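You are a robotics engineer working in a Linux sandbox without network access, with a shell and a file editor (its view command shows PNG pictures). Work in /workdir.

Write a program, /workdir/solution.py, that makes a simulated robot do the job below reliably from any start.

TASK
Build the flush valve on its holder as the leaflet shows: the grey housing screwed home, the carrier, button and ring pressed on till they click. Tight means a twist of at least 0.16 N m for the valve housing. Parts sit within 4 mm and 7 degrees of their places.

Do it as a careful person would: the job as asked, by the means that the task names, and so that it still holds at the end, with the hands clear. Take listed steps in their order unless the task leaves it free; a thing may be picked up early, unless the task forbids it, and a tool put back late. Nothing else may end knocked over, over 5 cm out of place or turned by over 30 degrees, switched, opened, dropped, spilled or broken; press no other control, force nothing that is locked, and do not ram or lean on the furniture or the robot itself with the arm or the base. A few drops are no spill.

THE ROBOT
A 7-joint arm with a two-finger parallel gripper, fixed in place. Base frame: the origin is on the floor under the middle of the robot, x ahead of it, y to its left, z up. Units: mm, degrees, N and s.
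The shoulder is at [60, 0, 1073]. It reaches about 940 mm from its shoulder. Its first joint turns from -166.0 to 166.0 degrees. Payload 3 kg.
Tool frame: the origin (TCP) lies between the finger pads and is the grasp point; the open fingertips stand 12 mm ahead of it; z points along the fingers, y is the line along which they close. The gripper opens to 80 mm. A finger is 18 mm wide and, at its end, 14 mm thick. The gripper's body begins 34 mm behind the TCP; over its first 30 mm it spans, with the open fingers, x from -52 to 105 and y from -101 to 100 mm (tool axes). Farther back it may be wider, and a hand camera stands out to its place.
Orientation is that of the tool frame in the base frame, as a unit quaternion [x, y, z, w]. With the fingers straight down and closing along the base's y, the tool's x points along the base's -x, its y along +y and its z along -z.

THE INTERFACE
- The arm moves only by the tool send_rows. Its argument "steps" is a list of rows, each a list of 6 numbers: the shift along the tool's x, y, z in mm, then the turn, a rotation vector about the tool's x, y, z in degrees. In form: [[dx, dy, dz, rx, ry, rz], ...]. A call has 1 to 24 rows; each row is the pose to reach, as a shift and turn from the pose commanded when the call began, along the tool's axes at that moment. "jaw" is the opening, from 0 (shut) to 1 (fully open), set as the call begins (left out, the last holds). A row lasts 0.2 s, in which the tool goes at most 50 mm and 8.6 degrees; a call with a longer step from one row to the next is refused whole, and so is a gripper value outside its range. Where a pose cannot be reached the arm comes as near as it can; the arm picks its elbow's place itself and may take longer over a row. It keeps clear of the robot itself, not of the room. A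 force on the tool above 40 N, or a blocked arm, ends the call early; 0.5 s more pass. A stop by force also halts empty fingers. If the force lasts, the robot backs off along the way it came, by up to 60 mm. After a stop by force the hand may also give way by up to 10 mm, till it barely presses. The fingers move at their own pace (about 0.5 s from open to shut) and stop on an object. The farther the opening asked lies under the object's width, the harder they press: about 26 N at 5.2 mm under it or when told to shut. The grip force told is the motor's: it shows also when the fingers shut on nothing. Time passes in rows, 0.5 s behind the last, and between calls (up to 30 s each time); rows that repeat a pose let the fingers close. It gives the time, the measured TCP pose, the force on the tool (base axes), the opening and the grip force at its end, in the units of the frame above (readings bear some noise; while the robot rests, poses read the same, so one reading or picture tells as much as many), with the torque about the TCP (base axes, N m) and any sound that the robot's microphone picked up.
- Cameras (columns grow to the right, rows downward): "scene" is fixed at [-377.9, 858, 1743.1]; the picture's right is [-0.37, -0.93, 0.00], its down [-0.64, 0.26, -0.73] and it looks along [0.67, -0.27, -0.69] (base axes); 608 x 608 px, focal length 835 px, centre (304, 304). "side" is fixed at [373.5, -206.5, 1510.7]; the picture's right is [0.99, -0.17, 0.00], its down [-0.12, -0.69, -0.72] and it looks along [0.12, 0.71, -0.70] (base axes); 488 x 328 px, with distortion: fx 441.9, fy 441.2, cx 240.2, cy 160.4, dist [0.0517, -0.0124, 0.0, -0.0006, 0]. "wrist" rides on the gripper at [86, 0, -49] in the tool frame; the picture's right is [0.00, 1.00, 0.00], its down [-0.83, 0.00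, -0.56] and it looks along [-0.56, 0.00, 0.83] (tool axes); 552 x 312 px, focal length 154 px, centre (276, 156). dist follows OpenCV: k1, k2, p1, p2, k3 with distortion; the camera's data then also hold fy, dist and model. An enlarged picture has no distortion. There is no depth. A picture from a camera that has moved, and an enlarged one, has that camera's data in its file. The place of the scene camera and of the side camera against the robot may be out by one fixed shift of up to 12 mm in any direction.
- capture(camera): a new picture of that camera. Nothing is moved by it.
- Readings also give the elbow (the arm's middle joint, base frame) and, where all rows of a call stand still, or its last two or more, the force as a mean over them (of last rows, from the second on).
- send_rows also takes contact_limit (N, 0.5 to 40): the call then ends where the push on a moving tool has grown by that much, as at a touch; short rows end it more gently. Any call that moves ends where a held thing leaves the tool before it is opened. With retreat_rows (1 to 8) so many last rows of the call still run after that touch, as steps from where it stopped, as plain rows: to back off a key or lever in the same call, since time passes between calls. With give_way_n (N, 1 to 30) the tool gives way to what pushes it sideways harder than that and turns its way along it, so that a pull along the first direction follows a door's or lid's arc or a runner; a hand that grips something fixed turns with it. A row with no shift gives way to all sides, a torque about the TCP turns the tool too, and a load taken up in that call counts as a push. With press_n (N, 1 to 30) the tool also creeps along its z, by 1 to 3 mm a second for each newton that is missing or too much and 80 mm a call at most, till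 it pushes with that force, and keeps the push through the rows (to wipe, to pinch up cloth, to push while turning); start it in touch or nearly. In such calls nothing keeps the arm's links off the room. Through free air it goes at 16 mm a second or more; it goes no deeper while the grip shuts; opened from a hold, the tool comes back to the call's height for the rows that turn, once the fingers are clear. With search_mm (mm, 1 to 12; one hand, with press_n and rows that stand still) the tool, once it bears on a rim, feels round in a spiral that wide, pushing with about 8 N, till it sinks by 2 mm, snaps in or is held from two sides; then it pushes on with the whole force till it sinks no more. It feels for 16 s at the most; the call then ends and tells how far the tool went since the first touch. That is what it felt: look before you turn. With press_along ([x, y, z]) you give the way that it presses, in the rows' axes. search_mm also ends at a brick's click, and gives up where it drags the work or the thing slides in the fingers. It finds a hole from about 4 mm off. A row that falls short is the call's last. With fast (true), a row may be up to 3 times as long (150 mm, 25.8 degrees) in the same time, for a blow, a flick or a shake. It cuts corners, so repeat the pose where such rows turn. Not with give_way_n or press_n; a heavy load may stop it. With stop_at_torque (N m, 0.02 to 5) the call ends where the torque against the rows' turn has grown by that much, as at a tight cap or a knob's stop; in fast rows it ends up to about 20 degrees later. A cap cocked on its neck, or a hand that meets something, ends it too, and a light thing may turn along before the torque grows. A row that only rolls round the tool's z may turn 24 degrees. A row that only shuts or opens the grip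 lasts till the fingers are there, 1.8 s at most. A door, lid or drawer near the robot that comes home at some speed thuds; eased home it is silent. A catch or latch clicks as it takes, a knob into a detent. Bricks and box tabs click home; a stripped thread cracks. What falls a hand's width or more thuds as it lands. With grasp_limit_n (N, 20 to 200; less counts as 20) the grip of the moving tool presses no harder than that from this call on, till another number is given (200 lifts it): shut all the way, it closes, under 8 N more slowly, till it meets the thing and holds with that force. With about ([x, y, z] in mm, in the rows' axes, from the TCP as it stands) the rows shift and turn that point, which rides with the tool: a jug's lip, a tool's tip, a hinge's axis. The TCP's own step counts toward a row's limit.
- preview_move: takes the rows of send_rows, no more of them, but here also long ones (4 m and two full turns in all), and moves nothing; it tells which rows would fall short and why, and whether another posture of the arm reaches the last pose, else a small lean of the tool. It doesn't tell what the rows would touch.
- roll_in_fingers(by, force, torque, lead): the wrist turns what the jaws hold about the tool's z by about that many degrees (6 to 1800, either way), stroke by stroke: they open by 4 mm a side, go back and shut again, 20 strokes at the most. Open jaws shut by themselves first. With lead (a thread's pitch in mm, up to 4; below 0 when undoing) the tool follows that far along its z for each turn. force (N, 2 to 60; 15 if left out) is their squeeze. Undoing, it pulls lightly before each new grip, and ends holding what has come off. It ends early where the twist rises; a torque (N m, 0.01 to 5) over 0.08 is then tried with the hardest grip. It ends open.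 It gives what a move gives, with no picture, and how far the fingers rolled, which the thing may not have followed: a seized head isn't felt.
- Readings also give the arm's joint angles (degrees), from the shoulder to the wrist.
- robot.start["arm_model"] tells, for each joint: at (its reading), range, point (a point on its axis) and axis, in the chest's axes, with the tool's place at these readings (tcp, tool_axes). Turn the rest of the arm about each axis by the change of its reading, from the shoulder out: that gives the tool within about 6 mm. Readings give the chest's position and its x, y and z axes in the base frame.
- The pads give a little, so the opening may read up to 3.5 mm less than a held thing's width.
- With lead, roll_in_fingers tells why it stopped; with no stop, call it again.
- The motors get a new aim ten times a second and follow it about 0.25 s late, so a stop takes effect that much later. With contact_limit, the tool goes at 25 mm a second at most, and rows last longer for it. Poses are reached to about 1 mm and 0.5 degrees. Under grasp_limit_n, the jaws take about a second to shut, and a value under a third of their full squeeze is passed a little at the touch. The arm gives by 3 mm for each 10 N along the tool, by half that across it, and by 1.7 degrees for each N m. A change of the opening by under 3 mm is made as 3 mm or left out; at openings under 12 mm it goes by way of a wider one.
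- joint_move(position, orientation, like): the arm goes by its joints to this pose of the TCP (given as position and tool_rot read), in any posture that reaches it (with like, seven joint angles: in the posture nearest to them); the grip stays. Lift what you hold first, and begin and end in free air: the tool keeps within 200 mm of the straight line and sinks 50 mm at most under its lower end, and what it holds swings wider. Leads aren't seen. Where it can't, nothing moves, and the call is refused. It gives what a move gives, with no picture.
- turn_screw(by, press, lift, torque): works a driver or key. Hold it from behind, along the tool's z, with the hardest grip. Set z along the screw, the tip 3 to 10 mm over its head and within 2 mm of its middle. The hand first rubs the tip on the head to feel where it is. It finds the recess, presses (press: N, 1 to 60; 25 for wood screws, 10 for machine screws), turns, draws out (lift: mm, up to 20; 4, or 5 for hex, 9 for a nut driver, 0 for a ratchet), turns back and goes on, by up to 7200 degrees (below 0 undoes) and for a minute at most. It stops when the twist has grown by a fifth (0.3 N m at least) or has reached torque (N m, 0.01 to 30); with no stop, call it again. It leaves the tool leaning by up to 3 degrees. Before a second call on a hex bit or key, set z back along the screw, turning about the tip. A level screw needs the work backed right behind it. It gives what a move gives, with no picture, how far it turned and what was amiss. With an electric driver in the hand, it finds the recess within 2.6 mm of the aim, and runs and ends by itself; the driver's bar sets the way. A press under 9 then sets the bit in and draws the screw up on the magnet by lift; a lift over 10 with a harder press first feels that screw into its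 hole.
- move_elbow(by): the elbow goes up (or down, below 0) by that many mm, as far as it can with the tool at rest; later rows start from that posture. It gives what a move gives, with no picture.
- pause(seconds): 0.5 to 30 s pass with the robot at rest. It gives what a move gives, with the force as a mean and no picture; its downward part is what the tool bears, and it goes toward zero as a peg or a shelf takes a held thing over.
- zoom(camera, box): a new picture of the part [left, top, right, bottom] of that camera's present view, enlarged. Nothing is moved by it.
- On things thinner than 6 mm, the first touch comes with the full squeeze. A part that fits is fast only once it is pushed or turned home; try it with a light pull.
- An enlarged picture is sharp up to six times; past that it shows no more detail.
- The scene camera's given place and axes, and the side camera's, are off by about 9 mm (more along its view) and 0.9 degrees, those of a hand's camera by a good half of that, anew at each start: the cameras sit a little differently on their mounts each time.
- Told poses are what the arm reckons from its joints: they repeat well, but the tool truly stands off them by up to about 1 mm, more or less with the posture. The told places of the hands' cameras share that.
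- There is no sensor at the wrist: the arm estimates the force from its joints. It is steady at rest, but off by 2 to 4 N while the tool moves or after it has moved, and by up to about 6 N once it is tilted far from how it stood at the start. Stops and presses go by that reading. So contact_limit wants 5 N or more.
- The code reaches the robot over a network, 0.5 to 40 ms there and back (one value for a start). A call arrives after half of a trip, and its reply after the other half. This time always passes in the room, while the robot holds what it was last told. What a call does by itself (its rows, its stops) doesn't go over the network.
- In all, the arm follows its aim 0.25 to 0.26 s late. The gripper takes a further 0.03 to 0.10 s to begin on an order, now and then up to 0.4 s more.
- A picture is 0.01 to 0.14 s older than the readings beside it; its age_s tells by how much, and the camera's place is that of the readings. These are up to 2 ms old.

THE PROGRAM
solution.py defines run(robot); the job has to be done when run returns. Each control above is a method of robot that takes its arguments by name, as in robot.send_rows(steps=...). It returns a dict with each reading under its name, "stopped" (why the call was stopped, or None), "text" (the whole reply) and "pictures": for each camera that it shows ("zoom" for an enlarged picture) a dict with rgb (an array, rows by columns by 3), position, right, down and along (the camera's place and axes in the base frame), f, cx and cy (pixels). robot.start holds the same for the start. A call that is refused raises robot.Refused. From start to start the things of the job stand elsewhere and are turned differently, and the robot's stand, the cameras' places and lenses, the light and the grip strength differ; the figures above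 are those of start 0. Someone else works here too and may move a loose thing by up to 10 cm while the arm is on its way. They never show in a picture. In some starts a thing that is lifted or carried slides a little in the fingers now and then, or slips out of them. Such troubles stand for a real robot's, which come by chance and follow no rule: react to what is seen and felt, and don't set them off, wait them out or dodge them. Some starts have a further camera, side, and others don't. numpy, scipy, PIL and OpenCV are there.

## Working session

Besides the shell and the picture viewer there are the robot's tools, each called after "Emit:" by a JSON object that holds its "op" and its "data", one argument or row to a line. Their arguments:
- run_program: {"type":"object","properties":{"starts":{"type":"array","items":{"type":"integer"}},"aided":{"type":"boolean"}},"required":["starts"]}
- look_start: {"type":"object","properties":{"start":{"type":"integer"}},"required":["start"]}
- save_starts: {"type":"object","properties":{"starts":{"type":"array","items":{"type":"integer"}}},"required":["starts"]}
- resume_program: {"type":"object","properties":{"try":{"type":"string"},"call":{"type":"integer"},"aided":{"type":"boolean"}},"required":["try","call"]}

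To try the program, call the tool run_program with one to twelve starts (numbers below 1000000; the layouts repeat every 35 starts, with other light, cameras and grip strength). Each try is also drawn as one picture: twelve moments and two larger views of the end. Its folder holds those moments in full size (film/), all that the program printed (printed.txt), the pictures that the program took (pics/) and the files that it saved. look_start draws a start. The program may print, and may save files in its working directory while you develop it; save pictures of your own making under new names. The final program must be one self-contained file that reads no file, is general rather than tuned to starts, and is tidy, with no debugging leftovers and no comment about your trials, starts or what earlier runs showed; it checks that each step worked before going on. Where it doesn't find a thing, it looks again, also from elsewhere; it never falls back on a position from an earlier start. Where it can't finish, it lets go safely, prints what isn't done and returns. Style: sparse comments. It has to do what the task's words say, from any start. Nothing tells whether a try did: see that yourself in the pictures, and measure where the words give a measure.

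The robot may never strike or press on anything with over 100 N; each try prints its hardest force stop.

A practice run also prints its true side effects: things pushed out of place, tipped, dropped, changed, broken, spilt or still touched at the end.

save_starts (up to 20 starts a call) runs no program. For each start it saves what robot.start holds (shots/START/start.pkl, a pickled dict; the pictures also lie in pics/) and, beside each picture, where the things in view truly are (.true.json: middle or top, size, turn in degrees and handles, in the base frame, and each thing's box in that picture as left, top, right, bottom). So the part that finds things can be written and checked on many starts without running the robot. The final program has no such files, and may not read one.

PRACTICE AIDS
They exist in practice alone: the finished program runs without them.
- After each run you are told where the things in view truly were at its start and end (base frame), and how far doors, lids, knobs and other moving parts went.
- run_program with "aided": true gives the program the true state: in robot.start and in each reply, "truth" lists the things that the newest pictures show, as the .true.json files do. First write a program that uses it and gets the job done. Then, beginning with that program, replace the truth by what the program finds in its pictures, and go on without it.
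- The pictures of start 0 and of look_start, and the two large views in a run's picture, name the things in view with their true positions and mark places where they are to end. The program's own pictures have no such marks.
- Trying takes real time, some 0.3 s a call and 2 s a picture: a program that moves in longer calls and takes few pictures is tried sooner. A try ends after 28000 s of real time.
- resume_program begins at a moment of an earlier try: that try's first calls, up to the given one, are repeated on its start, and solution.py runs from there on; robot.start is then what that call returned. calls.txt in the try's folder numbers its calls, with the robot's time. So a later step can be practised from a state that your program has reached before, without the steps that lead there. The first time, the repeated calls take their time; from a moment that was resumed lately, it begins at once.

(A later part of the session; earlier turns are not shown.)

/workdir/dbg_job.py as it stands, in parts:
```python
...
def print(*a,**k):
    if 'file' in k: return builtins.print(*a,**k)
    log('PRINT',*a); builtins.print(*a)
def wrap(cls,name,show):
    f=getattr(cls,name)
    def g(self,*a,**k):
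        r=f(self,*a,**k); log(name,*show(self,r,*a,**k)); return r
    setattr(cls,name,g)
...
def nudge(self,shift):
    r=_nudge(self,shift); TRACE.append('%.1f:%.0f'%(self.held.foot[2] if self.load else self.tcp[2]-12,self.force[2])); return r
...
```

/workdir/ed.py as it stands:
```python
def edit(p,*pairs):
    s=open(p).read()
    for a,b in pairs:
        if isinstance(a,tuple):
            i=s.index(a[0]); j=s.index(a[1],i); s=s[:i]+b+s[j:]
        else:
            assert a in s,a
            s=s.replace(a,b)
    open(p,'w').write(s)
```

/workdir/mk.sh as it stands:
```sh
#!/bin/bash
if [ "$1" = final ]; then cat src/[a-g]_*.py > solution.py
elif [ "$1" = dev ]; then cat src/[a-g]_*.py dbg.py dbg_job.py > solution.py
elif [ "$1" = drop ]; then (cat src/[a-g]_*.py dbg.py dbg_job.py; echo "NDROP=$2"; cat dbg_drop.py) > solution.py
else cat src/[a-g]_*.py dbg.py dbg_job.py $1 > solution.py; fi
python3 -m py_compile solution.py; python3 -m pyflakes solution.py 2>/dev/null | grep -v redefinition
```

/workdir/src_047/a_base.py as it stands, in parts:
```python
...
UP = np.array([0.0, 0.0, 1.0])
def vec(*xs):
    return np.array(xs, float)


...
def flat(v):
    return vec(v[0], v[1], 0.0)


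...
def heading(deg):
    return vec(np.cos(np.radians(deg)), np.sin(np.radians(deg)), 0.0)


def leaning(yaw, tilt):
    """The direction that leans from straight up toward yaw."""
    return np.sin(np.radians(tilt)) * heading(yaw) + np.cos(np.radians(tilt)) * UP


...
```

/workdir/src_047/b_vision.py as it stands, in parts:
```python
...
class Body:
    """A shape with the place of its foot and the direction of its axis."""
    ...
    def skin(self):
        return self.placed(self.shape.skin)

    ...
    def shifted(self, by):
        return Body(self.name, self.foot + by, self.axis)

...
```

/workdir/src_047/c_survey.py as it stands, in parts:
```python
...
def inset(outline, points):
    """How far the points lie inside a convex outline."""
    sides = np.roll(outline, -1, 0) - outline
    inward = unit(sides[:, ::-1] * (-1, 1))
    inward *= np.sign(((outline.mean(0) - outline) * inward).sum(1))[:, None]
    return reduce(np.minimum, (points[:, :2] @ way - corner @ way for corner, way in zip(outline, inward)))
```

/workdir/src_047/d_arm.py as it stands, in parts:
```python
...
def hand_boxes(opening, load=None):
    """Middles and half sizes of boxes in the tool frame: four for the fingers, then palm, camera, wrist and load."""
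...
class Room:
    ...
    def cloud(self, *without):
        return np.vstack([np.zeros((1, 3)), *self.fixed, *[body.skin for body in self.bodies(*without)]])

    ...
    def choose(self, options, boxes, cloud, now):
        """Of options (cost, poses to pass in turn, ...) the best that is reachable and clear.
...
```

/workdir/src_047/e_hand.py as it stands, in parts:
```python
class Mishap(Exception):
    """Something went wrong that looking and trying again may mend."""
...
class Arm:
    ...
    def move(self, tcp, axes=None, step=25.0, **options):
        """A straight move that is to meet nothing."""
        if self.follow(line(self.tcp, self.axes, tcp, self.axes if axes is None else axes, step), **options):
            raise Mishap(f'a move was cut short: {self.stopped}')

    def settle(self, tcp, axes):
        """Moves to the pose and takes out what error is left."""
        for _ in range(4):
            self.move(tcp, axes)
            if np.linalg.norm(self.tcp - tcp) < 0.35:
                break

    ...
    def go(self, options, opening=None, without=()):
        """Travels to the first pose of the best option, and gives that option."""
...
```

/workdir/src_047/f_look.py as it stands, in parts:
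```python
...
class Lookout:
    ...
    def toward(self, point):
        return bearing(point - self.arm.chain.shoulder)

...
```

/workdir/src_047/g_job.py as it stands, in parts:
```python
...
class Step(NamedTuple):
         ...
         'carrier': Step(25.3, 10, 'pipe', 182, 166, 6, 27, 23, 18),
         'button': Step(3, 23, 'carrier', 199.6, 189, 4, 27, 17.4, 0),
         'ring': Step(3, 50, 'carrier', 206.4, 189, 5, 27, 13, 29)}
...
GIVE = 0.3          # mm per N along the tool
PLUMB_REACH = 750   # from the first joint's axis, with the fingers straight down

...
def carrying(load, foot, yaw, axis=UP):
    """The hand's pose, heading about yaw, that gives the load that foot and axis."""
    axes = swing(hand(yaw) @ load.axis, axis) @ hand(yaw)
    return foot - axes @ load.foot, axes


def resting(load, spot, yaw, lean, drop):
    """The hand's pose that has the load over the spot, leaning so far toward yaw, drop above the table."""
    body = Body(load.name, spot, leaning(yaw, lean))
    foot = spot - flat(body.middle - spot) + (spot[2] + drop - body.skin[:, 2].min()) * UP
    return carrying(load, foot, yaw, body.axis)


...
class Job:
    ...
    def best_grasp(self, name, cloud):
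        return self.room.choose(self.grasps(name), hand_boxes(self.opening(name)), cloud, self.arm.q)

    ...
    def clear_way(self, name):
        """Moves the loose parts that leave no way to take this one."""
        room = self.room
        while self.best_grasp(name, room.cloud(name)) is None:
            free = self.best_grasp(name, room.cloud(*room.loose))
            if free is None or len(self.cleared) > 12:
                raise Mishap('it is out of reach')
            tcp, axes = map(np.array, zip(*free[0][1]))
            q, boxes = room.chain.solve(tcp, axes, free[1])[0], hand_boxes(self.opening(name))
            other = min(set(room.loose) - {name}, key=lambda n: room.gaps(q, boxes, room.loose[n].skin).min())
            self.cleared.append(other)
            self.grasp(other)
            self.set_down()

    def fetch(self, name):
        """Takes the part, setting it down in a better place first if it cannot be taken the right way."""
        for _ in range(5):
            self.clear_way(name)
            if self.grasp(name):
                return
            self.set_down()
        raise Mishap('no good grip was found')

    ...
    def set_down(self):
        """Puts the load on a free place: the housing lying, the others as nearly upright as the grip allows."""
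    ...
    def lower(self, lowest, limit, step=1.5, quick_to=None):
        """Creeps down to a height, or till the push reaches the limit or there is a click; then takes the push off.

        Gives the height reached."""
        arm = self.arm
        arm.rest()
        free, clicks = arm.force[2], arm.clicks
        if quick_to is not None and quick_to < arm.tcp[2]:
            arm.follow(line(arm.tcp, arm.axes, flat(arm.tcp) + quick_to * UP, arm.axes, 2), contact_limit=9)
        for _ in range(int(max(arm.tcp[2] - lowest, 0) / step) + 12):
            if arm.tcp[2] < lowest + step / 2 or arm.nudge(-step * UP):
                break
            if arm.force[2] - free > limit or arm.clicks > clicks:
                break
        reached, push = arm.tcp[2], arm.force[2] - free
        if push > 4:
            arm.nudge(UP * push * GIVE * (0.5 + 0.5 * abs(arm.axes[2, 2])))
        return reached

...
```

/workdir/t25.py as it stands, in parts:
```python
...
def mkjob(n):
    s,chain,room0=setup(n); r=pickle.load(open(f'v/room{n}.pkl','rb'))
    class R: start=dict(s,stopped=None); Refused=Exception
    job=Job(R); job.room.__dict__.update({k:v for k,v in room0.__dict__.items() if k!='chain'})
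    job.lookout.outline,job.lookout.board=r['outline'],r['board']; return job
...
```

View /workdir/runs/048_start31/film.png

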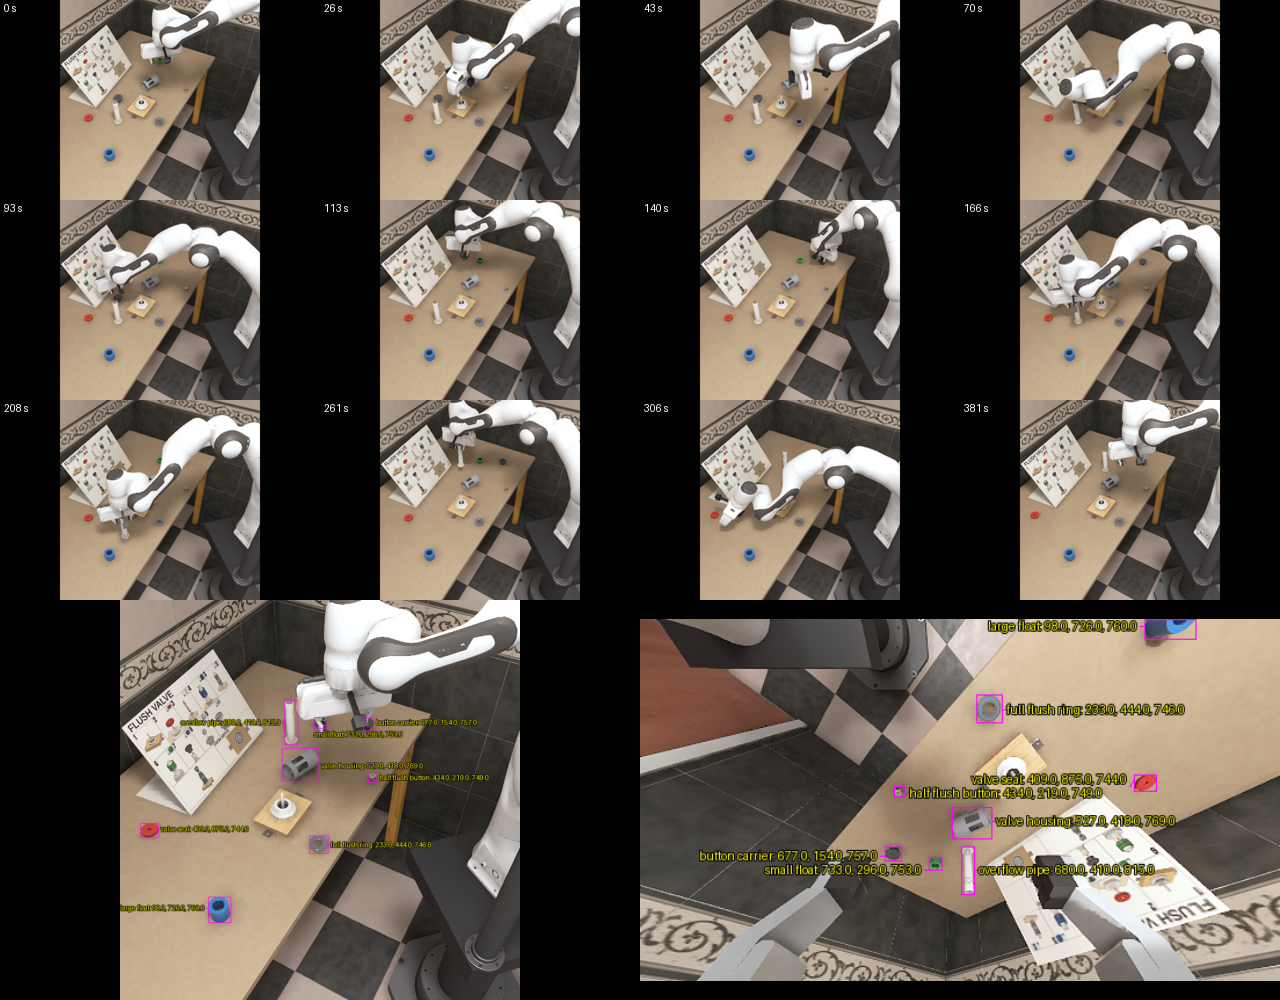

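```bash
cd /workdir; cat > t26.py <<'E'
from t25 import *
job=mkjob(0); room=job.room; room.fixed=[]; room.built={}; room.loose={}
load=Body('pipe',vec(0,0,132),vec(0,0,-1))
for tilt in range(30,86,5):
    best=0
    for r in range(860,1100,5):
        edge=flat(room.chain.shoulder)+r*heading(60)+(740+4)*UP
        foot=edge+21*leaning(60,90-tilt)-4*leaning(240,tilt)
        poses=[carrying(load,foot+h*UP,60,leaning(240,tilt)) for h in (40,0)]
        c=room.choose([(0,poses)],hand_boxes(26),room.cloud(),job.arm.q)
        if c: best=(r,c[1].round().tolist(),poses[1][0].round())
    print(tilt,best)
E
python3 t26.py; grep -E "grasp pipe|check_load pipe" runs/047_start19*/log.txt | cut -c1-220 | head -20
```

```text
30 (940, [60.0, 71.0, 1.0, 39.0, -1.0, 40.0, -180.0], array([507., 774., 865.]))
35 (955, [60.0, 70.0, 1.0, 45.0, -1.0, 30.0, -180.0], array([509., 778., 861.]))
40 (975, [60.0, 73.0, 1.0, 43.0, -1.0, 25.0, -180.0], array([514., 787., 856.]))
45 (985, [60.0, 72.0, 1.0, 47.0, -1.0, 15.0, -179.0], array([515., 787., 849.]))
50 (995, [60.0, 74.0, 1.0, 49.0, -1.0, 8.0, -179.0], array([515., 788., 842.]))
55 (1005, [60.0, 77.0, 0.0, 47.0, -1.0, 2.0, -179.0], array([516., 790., 835.]))
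60 (1005, [60.0, 77.0, -0.0, 50.0, -1.0, -7.0, -179.0], array([512., 783., 826.]))
65 (1005, [60.0, 80.0, -0.0, 50.0, -1.0, -15.0, -179.0], array([509., 777., 817.]))
70 (990, [44.0, 88.0, 52.0, 53.0, 17.0, -28.0, 112.0], array([498., 759., 808.]))
75 0
80 0
85 0
runs/047_start191/log.txt:[409s 318r #345] check_load pipe [  0.57   0.07 130.9 ] [  0.56  -0.18 -57.3 ] 0.98 w 25.2
runs/047_start191/log.txt:[409s 318r #345] grasp pipe direct True w 25.2 ff 39.7 tilt 0 [61.9 52.2  7.3 62.5 -6.1 65.6 77.6]
runs/047_start191/log.txt:[414s 324r #349] check_load pipe [  0.88  -0.02 130.51] [  0.85   0.12 -57.29] 0.96 w 25.2
runs/047_start192/log.txt:[230s 192r #204] check_load pipe [ -0.08   0.29 131.94] [  0.48  -0.17 -57.3 ] 0.98 w 25.8
runs/047_start192/log.txt:[230s 192r #204] grasp pipe direct True w 25.8 ff 39.6 tilt 0 [ 54.8  27.    8.4 105.6  -5.2  48.3 -11.7]
runs/047_start192/log.txt:[234s 196r #208] check_load pipe [  0.51   0.36 131.53] [  0.72  -0.28 -57.29] 0.98 w 25.8
runs/047_start194/log.txt:[348s 282r #311] check_load pipe [  2.07  -0.14 130.89] [  0.15  -0.15 -57.3 ] 0.99 w 25.1
runs/047_start194/log.txt:[348s 282r #311] grasp pipe direct True w 25.1 ff 38.9 tilt 0 [92.4 46.2  3.8 72.7 -3.4 61.1 61.5]
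runs/047_start194/log.txt:[356s 289r #316] check_load pipe [  2.23  -0.23 130.8 ] [  0.    0.1 -57.3] 0.99 w 25.1
runs/047_start195/log.txt:[283s 240r #250] check_load pipe [  1.14   0.38 131.16] [ -0.56  -0.2  -57.3 ] 0.99 w 26.0
runs/047_start195/log.txt:[283s 240r #250] grasp pipe direct True w 26.0 ff 40.8 tilt 0 [42.8 37.9  3.8 87.4 -3.  54.8 76.4]
runs/047_start195/log.txt:[287s 244r #254] check_load pipe [  1.35   0.22 130.09] [  0.29  -0.03 -57.3 ] 0.97 w 26.0
runs/047_start196/log.txt:[281s 230r #256] check_load pipe [  1.54  -0.59 131.77] [ -0.23   0.37 -57.3 ] 1.0 w 25.8
runs/047_start196/log.txt:[281s 230r #256] grasp pipe direct True w 25.8 ff 41.4 tilt 0 [64.5 30.9  3.8 99.1 -2.9 50.  77. ]
runs/047_start196/log.txt:[286s 234r #260] check_load pipe [  1.69  -0.43 131.02] [  0.61   0.1  -57.3 ] 0.96 w 25.8
runs/047_start199/log.txt:[500s 386r #419] check_load pipe [  0.38   0.14 132.06] [  0.23  -0.16 -57.3 ] 0.97 w 25.6
runs/047_start199/log.txt:[500s 386r #419] grasp pipe direct True w 25.6 ff 34.8 tilt 0 [60.9 52.5 -3.6 61.6  3.2 66.1 59.1]
runs/047_start199/log.txt:[505s 391r #424] check_load pipe [  0.43  -0.16 131.7 ] [  0.61   0.26 -57.3 ] 0.99 w 25.6
```

```bash
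cd /workdir; python3 - <<'E'
from ed import edit
edit('src/g_job.py',
("""            free = self.best_grasp(name, room.cloud(*room.loose))
            if free is None or len(self.cleared) > 12:
                raise Mishap('it is out of reach')
            tcp, axes""","""            free = self.best_grasp(name, room.cloud(*room.loose))
            if len(self.cleared) > 12 or free is None and (name == 'pipe' or 'pipe' not in room.loose):
                raise Mishap('it is out of reach')
            if free is None:
                self.cleared.append(name)
                self.rake(name)
                continue
            tcp, axes"""),
('''        """Moves the loose parts that leave no way to take this one."""''','''        """Moves the loose parts that leave no way to take this one, or draws it within reach."""'''),
("""    def fetch(self, name):""",'''    def rake(self, name):
        """Draws a far part nearer with the pipe's flange, along a free lane."""
        arm, room = self.arm, self.room
        self.fetch('pipe')
        body, things, options = room.loose[name], cKDTree(room.cloud(name)[:, :2]), []
        spot, tall = flat(body.middle) + room.table * UP, body.skin[:, 2].max() - room.table
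        for aside, tilt in product(range(-40, 41, 10), (45, 55)):
            yaw = self.lookout.toward(spot) + aside
            out, (sin, _, cos) = heading(yaw), leaning(0, tilt)
            lane = spot + np.arange(-RAKE_STROKE, 21, 10)[:, None] * out
            space = things.query(lane[:, :2])[0].min() - body.shape.radius
            behind = ((body.skin - spot) @ out).max() + 4 + 0.3 * tall
            over = spot + (behind - 71 * sin + 21 * cos) * out
            if space > 3 and inset(self.lookout.outline, lane[:1])[0] > 60:
                poses = [resting(arm.load, over - back * out, yaw, -tilt, 0.6 * tall - 4 + rise)
                         for back, rise in ((0, tall + 30), (0, 0), (RAKE_STROKE, 0))]
                options.append((abs(aside) / 4 - min(space, 40), poses, yaw))
        _, (hover, hooked, drawn), yaw = arm.go(options, without=[name])
        arm.settle(*hover)
        arm.move(*hooked, step=3, contact_limit=12)
        room.loose[name] = body.shifted((4 + 0.3 * tall - RAKE_STROKE) * heading(yaw))
        arm.move(*drawn, step=4, contact_limit=12)
        arm.move(arm.tcp + 50 * leaning(yaw, 45), step=6)
        self.set_down()

    def fetch(self, name):'''),
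("""PLUMB_REACH = 750 ""","""RAKE_STROKE = 100
PLUMB_REACH = 750 """))
E
grep -n "def inset" -A6 src/c_survey.py; grep -n "" runs/048_start31/calls.txt | tail -42 | cut -c1-150; grep -E "PRINT|locate|set_down|search" runs/047_start193/log.txt | cut -c1-200 | head
```

```text
292:def inset(outline, points):
293-    """How far the points lie inside a convex outline."""
294-    sides = np.roll(outline, -1, 0) - outline
295-    inward = unit(sides[:, ::-1] * (-1, 1))
296-    inward *= np.sign(((outline.mean(0) - outline) * inward).sum(1))[:, None]
297-    return reduce(np.minimum, (points[:, :2] @ way - corner @ way for corner, way in zip(outline, inward)))
269:269 308.3 s send_rows
270:270 309.9 s send_rows
271:271 311.0 s send_rows
272:272 311.8 s send_rows
273:273 315.0 s send_rows
274:274 317.9 s send_rows
275:275 318.9 s pause
276:276 318.9 s capture
277:277 318.9 s zoom
278:278 318.9 s zoom
279:279 319.0 s zoom
280:280 319.0 s zoom
281:281 319.0 s zoom
282:282 319.0 s zoom
283:283 320.9 s send_rows
284:284 324.0 s send_rows
285:285 326.7 s send_rows
286:286 327.8 s send_rows
287:287 328.8 s pause
288:288 328.8 s zoom
289:289 331.3 s send_rows
290:290 334.2 s send_rows
291:291 337.1 s send_rows
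292:292 340.1 s send_rows
293:293 342.8 s send_rows
294:294 343.6 s send_rows
295:295 344.7 s pause
296:296 344.7 s zoom
297:297 352.1 s pause
298:298 353.6 s send_rows
299:299 356.4 s pause
300:300 357.9 s send_rows
301:301 360.5 s pause
302:302 362.1 s send_rows
303:303 364.8 s pause
304:304 367.6 s pause
305:305 370.3 s pause
306:306 373.1 s pause
307:307 376.0 s pause
308:308 376.8 s send_rows
309:309 379.7 s send_rows
310:310 380.6 s send_rows
[44s 62r #54] search_table [] {'housing': ([737.0, 27.0, 768.0], [-0.4, -0.9, 0.0])}
[108s 110r #90] PRINT seal: it is not where it was
[150s 147r #121] locate seal [873.25 528.54 745.03] True (2, 0.97, array([871.27, 528.21, 746.78]), array([-0., -0.,  1.]))
[150s 147r #121] search_table [] {'housing': ([737.0, 27.0, 770.0], [-0.4, -0.9, 0.0])}
[150s 153r #121] PRINT seal: it is out of reach
[164s 163r #123] PRINT seal: it is out of reach
[169s 173r #124] PRINT seal: it is out of reach
[175s 182r #125] PRINT seal: it is out of reach
[180s 191r #126] PRINT seal: it is out of reach
[186s 197r #127] PRINT seal: it is out of reach
```

```bash
cd /workdir; for f in runs/0[2-4]*/log.txt; do grep -H -E "! send_rows.*(force|N)" $f | grep -v -i "torque\|twist" | cut -c1-260; done | tail -50
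```

```text
runs/020_start2/log.txt:[944s 766r #824]    ! send_rows [308.1, 753.0, 777.0] [69.2, 73.4, 5.7, 43.7, -6.2, 63.4, 61.9] stopped in row 1: the force on the tool passed its limit at 40 N (the readings are from after the stop); the commanded pose is now {}
runs/022_start38/log.txt:[353s 242r #322]    ! send_rows [593.2, 282.1, 791.2] [29.4, 34.7, -1.5, 114.4, 1.9, 30.9, -135.6] stopped in row 8: the force on the tool changed by as much as was asked; the commanded pose now lies on the row's line, as far alo {}
runs/023_start36/log.txt:[733s 607r #610]    ! send_rows [394.0, 531.3, 776.4] [53.7, 39.7, 4.1, 108.2, -4.3, 32.4, 77.7] stopped in row 1: the force on the tool passed its limit at 40 N (the readings are from after the stop); the commanded pose is now {}
runs/023_start45/log.txt:[888s 736r #711]    ! send_rows [296.8, 508.4, 960.6] [59.6, 10.0, 5.4, 123.2, -0.6, 46.7, 65.3] stopped in row 3: the force on the tool passed its limit at 40 N (the readings are from after the stop); the commanded pose is now {'heard
runs/024_start12/log.txt:[580s 489r #478]    ! send_rows [545.4, 472.7, 903.4] [63.0, 57.9, -0.3, 75.4, -76.6, 102.5, -45.5] stopped in row 13: the force on the tool changed by as much as was asked; the commanded pose now lies on the row's line, as far al {}
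runs/024_start13/log.txt:[441s 367r #383]    ! send_rows [607.0, 419.2, 809.9] [37.7, 44.2, -0.3, 93.0, 0.6, 42.7, -25.0] stopped in row 10: the force on the tool changed by as much as was asked; the commanded pose now lies on the row's line, as far al {}
runs/024_start13/log.txt:[622s 501r #524]    ! send_rows [324.4, 542.8, 847.7] [31.9, 40.7, 15.2, 120.5, 105.9, 74.8, 15.9] stopped in row 5: the force on the tool passed its limit at 40 N (the readings are from after the stop); the commanded pose is now {}
runs/024_start7/log.txt:[533s 426r #445]    ! send_rows [449.7, 470.7, 928.8] [59.8, 20.4, -9.8, 113.9, 4.0, 45.1, 48.1] stopped in row 8: the force on the tool changed by as much as was asked; the commanded pose now lies on the row's line, as far alo {}
runs/025_start19/log.txt:[499s 372r #424]    ! send_rows [334.9, 473.5, 874.4] [78.6, 33.5, 2.8, 127.0, -99.1, 88.7, -19.4] stopped in row 5: the force on the tool changed by as much as was asked; the commanded pose now lies on the row's line, as far alo {}
runs/025_start19/log.txt:[534s 448r #446]    ! send_rows [333.7, 474.1, 911.2] [78.6, 28.7, 3.2, 128.9, -98.6, 89.5, -22.7] stopped in row 10: the force on the tool changed by as much as was asked; the commanded pose now lies on the row's line, as far al {}
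runs/032_start118/log.txt:[254s 226r #227]    ! send_rows [332.3, 543.2, 801.6] [70.0, 34.2, -6.5, 113.6, 6.3, 32.7, 13.6] stopped in row 1: the force on the tool passed its limit at 40 N (the readings are from after the stop); the commanded pose is now {}
runs/040_start128/log.txt:[519s 506r #451]    ! send_rows [507.8, 227.1, 954.0] [13.3, 58.5, 4.2, 64.2, 28.3, 143.5, 26.5] stopped in row 13: the force on the tool changed by as much as was asked; the commanded pose now lies on the row's line, as far al {}
runs/040_start128/log.txt:[904s 829r #747]    ! send_rows [261.0, 550.3, 793.7] [62.1, 32.2, 7.3, 119.7, -7.2, 26.8, -65.4] stopped in row 2: the force on the tool passed its limit at 44 N (the readings are from after the stop); the commanded pose is now {}
runs/040_start128/log.txt:[930s 859r #769]    ! send_rows [263.0, 545.9, 785.0] [62.4, 33.2, 6.5, 119.6, -2.5, 26.5, -50.0] stopped in row 1: the force on the tool passed its limit at 58 N (the readings are from after the stop); the commanded pose is now {}
runs/040_start128/log.txt:[956s 890r #791]    ! send_rows [260.4, 548.9, 783.7] [65.2, 34.0, 4.9, 117.1, -14.8, 30.8, -37.8] stopped in row 1: the force on the tool passed its limit at 57 N (the readings are from after the stop); the commanded pose is now {}
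runs/040_start128/log.txt:[982s 920r #813]    ! send_rows [261.9, 550.1, 781.1] [65.4, 35.1, 5.2, 115.2, -18.3, 33.9, -34.6] stopped in row 1: the force on the tool passed its limit at 58 N (the readings are from after the stop); the commanded pose is now {}
runs/042_start140/log.txt:[217s 227r #198]    ! send_rows [439.0, 509.1, 794.4] [54.3, 38.1, -0.9, 107.4, -0.6, 34.1, 54.1] stopped in row 3: the force on the tool passed its limit at 47 N (the readings are from after the stop); the commanded pose is now {}
runs/042_start140/log.txt:[750s 746r #624]    ! send_rows [439.0, 509.1, 952.9] [53.0, 21.7, 0.6, 107.2, -2.0, 50.4, 25.0] stopped in row 12: the force on the tool changed by as much as was asked; the commanded pose now lies on the row's line, as far al {}
runs/045_start187/log.txt:[972s 715r #797]    ! send_rows [539.9, 476.6, 957.1] [45.6, 28.4, -0.5, 95.9, -1.8, 55.2, 61.1] stopped in row 11: the force on the tool changed by as much as was asked; the commanded pose now lies on the row's line, as far al {}
runs/046_start183/log.txt:[448s 473r #401]    ! send_rows [505.8, 219.0, 850.7] [4.4, 56.5, 4.3, 85.4, 42.2, 118.0, 27.4] stopped in row 3: the force on the tool changed by as much as was asked; the commanded pose now lies on the row's line, as far alo {}
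runs/046_start186/log.txt:[572s 495r #496]    ! send_rows [397.4, 465.8, 850.6] [27.1, 54.4, 7.7, 91.1, 62.1, 101.7, 33.3] stopped in row 4: the force on the tool changed by as much as was asked; the commanded pose now lies on the row's line, as far alo {}
runs/046_start186/log.txt:[574s 497r #497]    ! send_rows [398.5, 464.7, 850.6] [26.8, 54.7, 7.9, 90.5, 61.4, 102.2, 33.4] stopped in row 5: the force on the tool changed by as much as was asked; the commanded pose now lies on the row's line, as far alo {}
runs/046_start188/log.txt:[266s 221r #240]    ! send_rows [333.7, 544.0, 801.9] [63.5, 34.2, -0.1, 113.2, 0.1, 33.0, 48.1] stopped in row 3: the force on the tool passed its limit at 40 N (the readings are from after the stop); the commanded pose is now {}
runs/047_start196/log.txt:[885s 628r #736]    ! send_rows [650.6, 244.9, 777.0] [26.3, 41.2, -3.8, 104.9, 4.1, 34.5, -17.8] stopped in row 2: the force on the tool passed its limit at 40 N (the readings are from after the stop); the commanded pose is now {}
```

```bash
cd /workdir; python3 - <<'E'
from ed import edit
edit('src/g_job.py',
("""        for _ in range(int(max(arm.tcp[2] - lowest, 0) / step) + 12):
            if arm.tcp[2] < lowest + step / 2 or arm.nudge(-step * UP):
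                break
""","""        for _ in range(int(max(arm.tcp[2] - lowest, 0) / step) + 45):
            seating = arm.force[2] - free > 8 and arm.tcp[2] < lowest + 12
            if arm.tcp[2] < lowest + step / 2 or arm.nudge(-(0.6 if seating else step) * UP):
                break
"""),
("'button': Step(3, 23, 'carrier', 199.6, 189, 4, 27, 17.4, 0)","'button': Step(3, 23, 'carrier', 199.6, 189, 4, 14, 17.4, 0)"))
E
cat >> dbg_job.py <<'E'
wrap(Job,'rake',lambda s,r,n:(n,s.room.loose[n].middle if n in s.room.loose else None))
E
./mk.sh dev
```

```text
(no output)
```

Emit:
{"op": "run_program", "data": {
  "starts": [31,193,127],
  "aided": true
}}

```text
start 31: the program ran to its end; ended at 1371 s after 1128 calls; force stops 0; side effects: none; picture: runs/061_start31/film.png
truly, at the start (base frame, mm): valve seal middle [369.0, 804.0, 744.0], turned -34.0 degrees; overflow pipe middle [304.0, 653.0, 815.0], turned -31.0 degrees; large float middle [98.0, 726.0, 760.0], turned 53.0 degrees; small float middle [733.0, 296.0, 753.0], turned 42.0 degrees; valve housing middle [527.0, 418.0, 769.0], turned 29.0 degrees; button carrier middle [457.0, 627.0, 757.0], turned -124.0 degrees; half flush button middle [434.0, 219.0, 749.0], turned 87.0 degrees; full flush ring middle [233.0, 444.0, 746.0], turned 88.0 degrees; flush valve leaflet middle [654.0, 697.0, 873.0], turned -40.0 degrees
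truly, at the end (base frame, mm): valve seal middle [368.0, 510.0, 786.0], turned 64.0 degrees; overflow pipe middle [367.0, 509.0, 865.0], turned -21.0 degrees; large float middle [367.0, 509.0, 814.0], turned 66.0 degrees; small float middle [368.0, 510.0, 883.0], turned 46.0 degrees; valve housing middle [368.0, 509.0, 820.0], turned 92.0 degrees; button carrier middle [367.0, 509.0, 941.0], turned 179.0 degrees; half flush button middle [367.0, 509.0, 956.0], turned 102.0 degrees; full flush ring middle [367.0, 509.0, 954.0], turned 79.0 degrees
seal: it is not where it was
The flush valve is built.

start 193: the program ran to its end; ended at 1068 s after 910 calls; force stops 0; side effects: none; picture: runs/061_start193/film.png
truly, at the start (base frame, mm): valve seal middle [795.0, 470.0, 744.0], turned -125.0 degrees; overflow pipe middle [581.0, 450.0, 815.0], turned -153.0 degrees; large float middle [543.0, 318.0, 760.0], turned -60.0 degrees; small float middle [562.0, 173.0, 753.0], turned -131.0 degrees; valve housing middle [736.0, 27.0, 769.0], turned -25.0 degrees; button carrier middle [689.0, 390.0, 757.0], turned -148.0 degrees; half flush button middle [558.0, 34.0, 749.0], turned 51.0 degrees; full flush ring middle [723.0, -139.0, 746.0], turned -50.0 degrees
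truly, at the end (base frame, mm): valve seal middle [671.0, 150.0, 786.0], turned -61.0 degrees; overflow pipe middle [670.0, 151.0, 865.0], turned -150.0 degrees; large float middle [670.0, 151.0, 814.0], turned -49.0 degrees; small float middle [670.0, 150.0, 883.0], turned -177.0 degrees; valve housing middle [670.0, 150.0, 820.0], turned 100.0 degrees; button carrier middle [670.0, 151.0, 941.0], turned 165.0 degrees; half flush button middle [670.0, 151.0, 956.0], turned 32.0 degrees; full flush ring middle [670.0, 151.0, 954.0], turned -29.0 degrees
The flush valve is built.

start 127: the program ran to its end; ended at 1243 s after 986 calls; force stops 0; side effects: none; picture: runs/061_start127/film.png
truly, at the start (base frame, mm): valve seal middle [241.0, 777.0, 744.0], turned -160.0 degrees; overflow pipe middle [227.0, 634.0, 815.0], turned 68.0 degrees; large float middle [279.0, 539.0, 760.0], turned -161.0 degrees; small float middle [472.0, 403.0, 753.0], turned 59.0 degrees; valve housing middle [615.0, 276.0, 769.0], turned 1.0 degrees; button carrier middle [315.0, 679.0, 757.0], turned -142.0 degrees; half flush button middle [698.0, 539.0, 749.0], turned -153.0 degrees; full flush ring middle [698.0, 375.0, 746.0], turned -112.0 degrees
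truly, at the end (base frame, mm): valve seal middle [510.0, 510.0, 786.0], turned -142.0 degrees; overflow pipe middle [509.0, 509.0, 865.0], turned 38.0 degrees; large float middle [509.0, 509.0, 814.0], turned -174.0 degrees; small float middle [509.0, 510.0, 883.0], turned 30.0 degrees; valve housing middle [509.0, 509.0, 820.0], turned -163.0 degrees; button carrier middle [509.0, 509.0, 941.0], turned 180.0 degrees; half flush button middle [509.0, 509.0, 956.0], turned 126.0 degrees; full flush ring middle [509.0, 509.0, 954.0], turned -112.0 degrees
button: it is not where it was
The flush valve is built.
```

```bash
cd /workdir; for r in 31 193 127; do echo == $r; grep -E "PRINT|rake|locate|! |press|grasp (seal|pipe|button)|sight (seal|button)" runs/061_start$r/log.txt | grep -v -i "torque\|twist" | cut -c1-210; done
```

```text
== 31
[174s 153r #153] grasp pipe direct True w 25.6 ff 28.8 tilt 0 [65.  35.9  5.3 90.5 -3.9 53.7 77.3]
[219s 195r #194] grasp pipe direct True w 25.2 ff 29.2 tilt 0 [ 68.9  28.    9.4 104.3  -6.   47.9  78.6]
[262s 237r #233] grasp pipe direct True w 25.2 ff 28.6 tilt 1 [70.4 46.   7.6 73.5 -6.8 60.5 78.7]
[314s 286r #270] PRINT seal: it is not where it was
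[370s 327r #310] locate seal [315.89 860.8  744.27] True (3, 0.97, array([315.3 , 859.96, 744.69]), array([-0.,  0.,  1.]))
[400s 350r #329] grasp pipe direct True w 25.9 ff 29.4 tilt 0 [ 35.5  45.   -2.9  74.7   2.3  60.4 -60.7]
[459s 409r #367] rake seal [247.46 795.66 744.69]
[470s 416r #376] sight seal [242.99 805.03 744.69] moved [-4.47  9.36  0.  ] 0.99
[475s 419r #380] sight seal [243.03 804.75 744.69] moved [ 0.04 -0.28  0.  ] 1.0
[482s 425r #389] grasp seal direct False w 43.2 ff 28.7 tilt 12 [73.3 69.2  7.2 52.2 -8.8 46.9  3.8]
[519s 456r #420] sight seal [199.77 635.4  744.27] moved [0.19 0.12 0.  ] 0.93
[524s 458r #424] sight seal [199.77 635.37 744.27] moved [ 0.   -0.03  0.  ] 0.93
[532s 466r #433] grasp seal direct True w 42.8 ff 29.4 tilt 0 [ 79.6  40.3  -2.1 103.3   2.1  36.4 -76.1]
[653s 623r #538] press ('seal', np.float64(-0.039116666657832866), 29) 0.13 0
[676s 637r #560] grasp pipe direct True w 25.9 ff 28.8 tilt 0 [  27.2   17.3   -0.3  120.9    0.2   41.9 -119.9]
[1235s 1170r #1002]    ! send_rows [368.5, 511.0, 961.5] [49.8, 15.6, 9.5, 115.3, -3.2, 49.2, 76.0]  {'heard': 'snap'}
[1250s 1181r #1014] sight button [433.98 218.92 748.97] moved [-1.59  0.13 -0.  ] 0.99
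[1254s 1184r #1018] sight button [434.29 218.6  748.97] moved [ 0.31 -0.31 -0.  ] 1.0
[1261s 1189r #1026] grasp button direct True w 22.3 ff 29.0 tilt 0 [ 32.2  16.5  -1.6 148.9   1.7  14.6  73.8]
[1295s 1243r #1057]    ! send_rows [368.3, 510.0, 963.1] [57.1, 15.3, 1.8, 115.2, -0.8, 49.6, 89.5]  {'heard': 'snap'}
[1359s 1325r #1117]    ! send_rows [368.6, 510.5, 963.3] [57.9, 15.2, 1.0, 115.3, -0.5, 49.2, 74.5]  {'heard': 'snap'}
[1365s 1332r #1123] PRINT The flush valve is built.
== 193
[102s 97r #89] sight seal [795.05 469.65 744.79] moved [-0.79 -1.11  0.  ] 1.0
[107s 100r #93] sight seal [794.72 469.69 744.79] moved [-0.33  0.04 -0.  ] 0.98
[115s 107r #102] grasp seal direct False w 42.9 ff 32.3 tilt 40 [ 35.3  74.8  -7.5  48.7  53.9  30.1 111.4]
[197s 180r #171] locate seal [ 650.38 -263.92  744.79] True (3, 0.98, array([ 650.48, -264.11,  744.7 ]), array([-0.,  0.,  1.]))
[208s 188r #179] sight seal [ 650.49 -264.    744.7 ] moved [0.01 0.11 0.  ] 0.95
[213s 191r #183] sight seal [ 650.61 -263.82  744.7 ] moved [0.12 0.17 0.  ] 1.0
[221s 199r #192] grasp seal direct True w 42.3 ff 33.1 tilt 0 [ -28.2   40.     4.2  104.    -4.6   36.4 -117.2]
[351s 383r #307] press ('seal', np.float64(0.4077137006833027), 29) -0.09 0
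[370s 397r #325] grasp pipe direct True w 25.2 ff 32.7 tilt 0 [  33.9   34.6    8.1   93.2   -5.3   52.8 -132.1]
[934s 1067r #780]    ! send_rows [670.8, 149.5, 960.8] [12.6, 20.5, 1.2, 107.8, -0.2, 51.6, 74.2]  {'heard': 'snap'}
[948s 1080r #792] sight button [557.84  33.83 749.49] moved [ 0.09 -0.48 -0.  ] 0.99
[952s 1082r #796] sight button [557.92  33.75 749.49] moved [ 0.08 -0.08 -0.  ] 1.0
[960s 1090r #805] grasp button direct True w 22.0 ff 33.2 tilt 0 [  6.2  22.8  -2.  136.6   1.6  20.8  43.8]
[988s 1144r #833]    ! send_rows [670.2, 150.1, 963.1] [12.6, 20.3, 1.2, 107.7, 0.0, 52.0, 73.9]  {'heard': 'snap'}
[1057s 1253r #899]    ! send_rows [671.1, 149.9, 963.6] [14.7, 20.3, -0.9, 107.6, 0.4, 51.9, 73.1]  {'heard': 'snap'}
[1063s 1262r #905] PRINT The flush valve is built.
== 127
[115s 102r #94] PRINT button: it is not where it was
[171s 169r #133] locate button [678.38 629.37 748.41] True (3, 0.93, array([678.05, 629.53, 748.18]), array([-0., -0.,  1.]))
[209s 191r #142] sight button [677.98 629.47 748.18] moved [-0.07 -0.06  0.  ] 1.0
[214s 194r #146] sight button [678.27 629.13 748.18] moved [ 0.29 -0.34  0.  ] 0.98
[222s 200r #155] grasp button direct False w 21.8 ff 39.5 tilt 33 [  45.3   77.9    0.3   44.4   -0.4   24.6 -179.8]
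[294s 288r #215] locate button [770.3  185.99 748.41] True (3, 0.96, array([770.14, 185.68, 748.4 ]), array([-0.,  0.,  1.]))
[335s 309r #224] sight seal [240.7  776.8  743.71] moved [-2.4  -2.21  0.  ] 0.97
[340s 312r #228] sight seal [240.7  776.6  743.71] moved [ 0.01 -0.2   0.  ] 0.99
[345s 317r #234] grasp seal direct False w 42.5 ff 39.7 tilt 24 [ 76.   68.   10.   53.5 -38.4  59.4 -82. ]
[380s 347r #263] sight seal [139.83 740.19 743.71] moved [0.15 0.08 0.  ] 1.0
[385s 350r #267] sight seal [139.72 740.12 743.71] moved [-0.11 -0.07  0.  ] 1.0
[393s 357r #276] grasp seal direct True w 42.5 ff 39.4 tilt 0 [ 83.7  56.2   0.1  73.2   0.   50.9 -75.1]
[521s 534r #387] press ('seal', np.float64(0.1822933740360213), 29) -0.11 0
[540s 548r #406] grasp pipe direct True w 25.7 ff 40.1 tilt 0 [  66.1   29.    10.1  102.8   -6.    48.6 -131.7]
[1077s 1041r #833]    ! send_rows [509.9, 510.2, 961.8] [57.2, 29.9, -10.2, 93.1, 5.5, 58.3, 0.0]  {'heard': 'snap'}
[1093s 1053r #846] sight button [770.2  185.66 748.4 ] moved [ 0.06 -0.02  0.  ] 0.99
[1097s 1056r #850] sight button [770.44 185.82 748.4 ] moved [ 0.24  0.17 -0.  ] 0.99
[1105s 1063r #859] grasp button direct True w 21.8 ff 40.5 tilt 0 [ 14.2  53.6   0.6  77.8  -0.7  48.5 -14.9]
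[1169s 1174r #916]    ! send_rows [510.0, 510.2, 976.8] [42.0, 28.3, 7.8, 93.4, -4.0, 58.4, 21.1]  {'heard': 'snap'}
[1171s 1180r #918] press ('button', np.float64(1.13443042849417), 29) 0.69 2
[1231s 1262r #975]    ! send_rows [510.1, 509.6, 962.3] [47.2, 29.0, 1.6, 94.1, -1.1, 56.8, 64.3]  {'heard': 'snap'}
[1238s 1270r #981] PRINT The flush valve is built.
```

View /workdir/runs/061_start31/film.png

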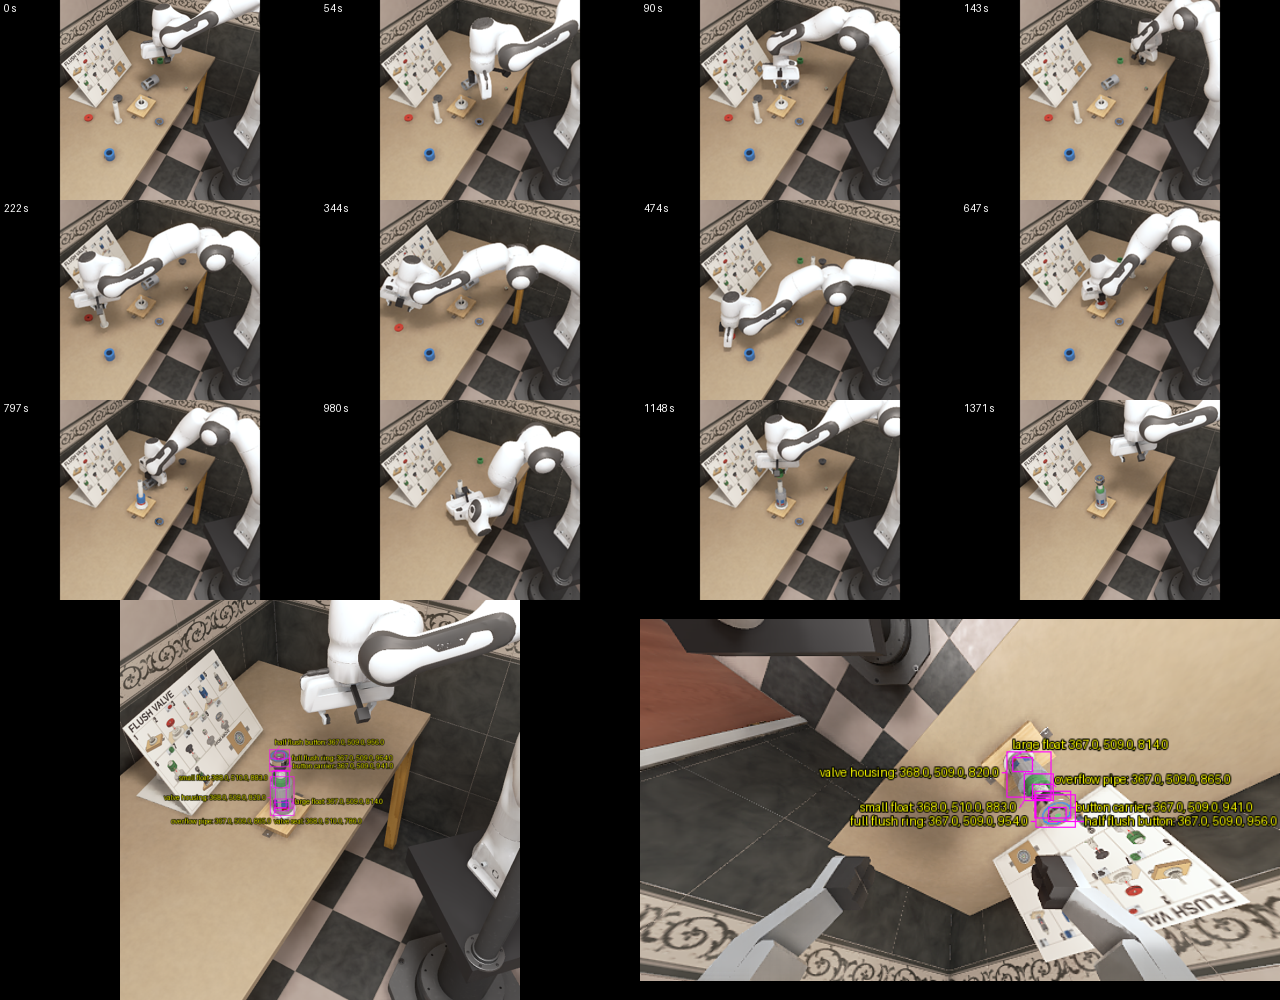

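```bash
cd /workdir; for f in runs/04[4-7]*/log.txt runs/061*/log.txt; do echo -n "$(dirname $f | cut -d/ -f2): "; grep -oE "\] grasp [a-z]+ direct [TF]|PRINT [a-z ]+: .{8}" $f | sed -E 's/\] grasp //; s/ direct T//; s/ direct F/*/; s/PRINT (.*)/(\1)/' | tr '\n' ' '; echo; done; grep -E "set_down|sight pipe" runs/061_start31/log.txt | cut -c1-150
```

```text
045_start176: housing seal pipe blue housing green carrier button ring 
045_start178: carrier* button* seal pipe blue housing green carrier button (button: the butt) button* button ring 
045_start187: housing* green seal (seal: the seal) pipe* pipe (overflow pipe: the seal) (overflow pipe: the seal) pipe (overflow pipe: the seal) (overflow pipe: the seal) (overflow pipe: the over) pipe blue housing green carrier button ring (ring: the carr) (ring: the carr) ring (ring: the ring) ring (ring: the carr) ring (ring: the ring) ring* ring* ring* ring (ring: the carr) ring (ring: the carr) (ring: the carr) ring (ring: the ring) 
045_start190: (ring: it is no) ring* seal pipe blue (large float: the larg) blue* blue housing green carrier button ring 
045_start27: green carrier* seal pipe (large float: the larg) blue housing green carrier button ring 
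045_start28: button seal* seal pipe* pipe blue housing green carrier button ring 
045_start62: green (small float: the smal) carrier* seal pipe blue housing green carrier button ring 
045_start63: button seal* seal pipe* pipe blue housing green carrier button ring 
046_start179: blue* green seal pipe (large float: the larg) blue housing green carrier button ring 
046_start181: button seal pipe* pipe blue housing green (carrier: the carr) carrier* (carrier: the carr) carrier (button: it is no) button ring 
046_start183: seal pipe blue housing green carrier button ring 
046_start184: button seal pipe (large float: the larg) (large float: the larg) blue housing green carrier button ring 
046_start186: (carrier: it is no) carrier seal pipe blue housing green carrier button ring 
046_start187: housing* green seal pipe* (overflow pipe: the over) pipe (large float: the larg) blue housing green carrier button ring 
046_start188: button seal pipe blue housing green carrier button ring 
046_start189: seal pipe blue housing green (small float: the smal) green (small float: the smal) green carrier button ring 
047_start191: blue* (large float: the larg) button seal pipe blue housing green carrier button ring (ring: the ring) ring 
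047_start192: seal pipe blue housing green (small float: the smal) green carrier button (button: the butt) button* button ring 
047_start193: (seal: it is no) (seal: it is ou) (seal: it is ou) (seal: it is ou) (seal: it is ou) (seal: it is ou) (seal: it is ou) (seal: it is ou) (seal: it is ou) 
047_start194: button seal (seal: the seal) seal pipe (large float: the larg) blue housing (housing: the hous) 
047_start195: button seal pipe blue housing (housing: the hous) housing green carrier button ring (ring: the ring) ring* ring 
047_start196: carrier seal pipe (large float: the larg) blue housing green (small float: the smal) green carrier button (button: the butt) button ring 
047_start199: green button (button: the butt) button seal (seal: the seal) seal pipe blue housing green carrier button ring 
047_start200: ring (ring: the ring) ring* seal* seal pipe blue housing green carrier button (button: the butt) button* button ring 
061_start127: (button: it is no) button* seal* seal pipe blue housing green carrier button ring 
061_start193: seal* seal pipe blue housing green carrier button ring 
061_start31: carrier pipe pipe pipe (seal: it is no) pipe seal* seal pipe blue housing green carrier button ring 
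[146s 130r #130] set_down [680.  154.7 825.9]
[161s 143r #140] sight pipe [304.95 653.4  815.27] moved [ 0.07 -1.75  0.  ] 1.0
[166s 145r #144] sight pipe [304.59 653.33 815.27] moved [-0.35 -0.07  0.  ] 0.84
[200s 179r #174] set_down [201.7 635.6 921.2]
[207s 185r #181] sight pipe [201.2  633.59 815.27] moved [ 1.15 -0.83  0.  ] 0.97
[212s 189r #185] sight pipe [200.68 633.62 815.27] moved [-0.52  0.02  0.  ] 0.83
[245s 221r #216] set_down [247.4 725.5 921.6]
[252s 228r #223] sight pipe [245.72 725.18 815.27] moved [ 0.58 -0.4   0.  ] 0.99
[257s 230r #227] sight pipe [246.25 725.21 815.27] moved [0.52 0.03 0.  ] 0.82
[293s 273r #257] set_down [680.9 408.2 921.6]
[390s 342r #319] sight pipe [679.99 409.96 815.27] moved [ 0.55 -0.2   0.  ] 0.99
[394s 344r #323] sight pipe [680.1  410.49 815.27] moved [0.11 0.53 0.  ] 0.96
[459s 409r #367] set_down [574.6 260.7 921.9]
[513s 452r #413] set_down [208.7 626.7 804.9]
[664s 629r #547] sight pipe [575.69 260.74 815.27] moved [ 0.16 -0.2   0.  ] 1.0
[668s 632r #551] sight pipe [575.57 261.11 815.27] moved [-0.12  0.37  0.  ] 0.99
```

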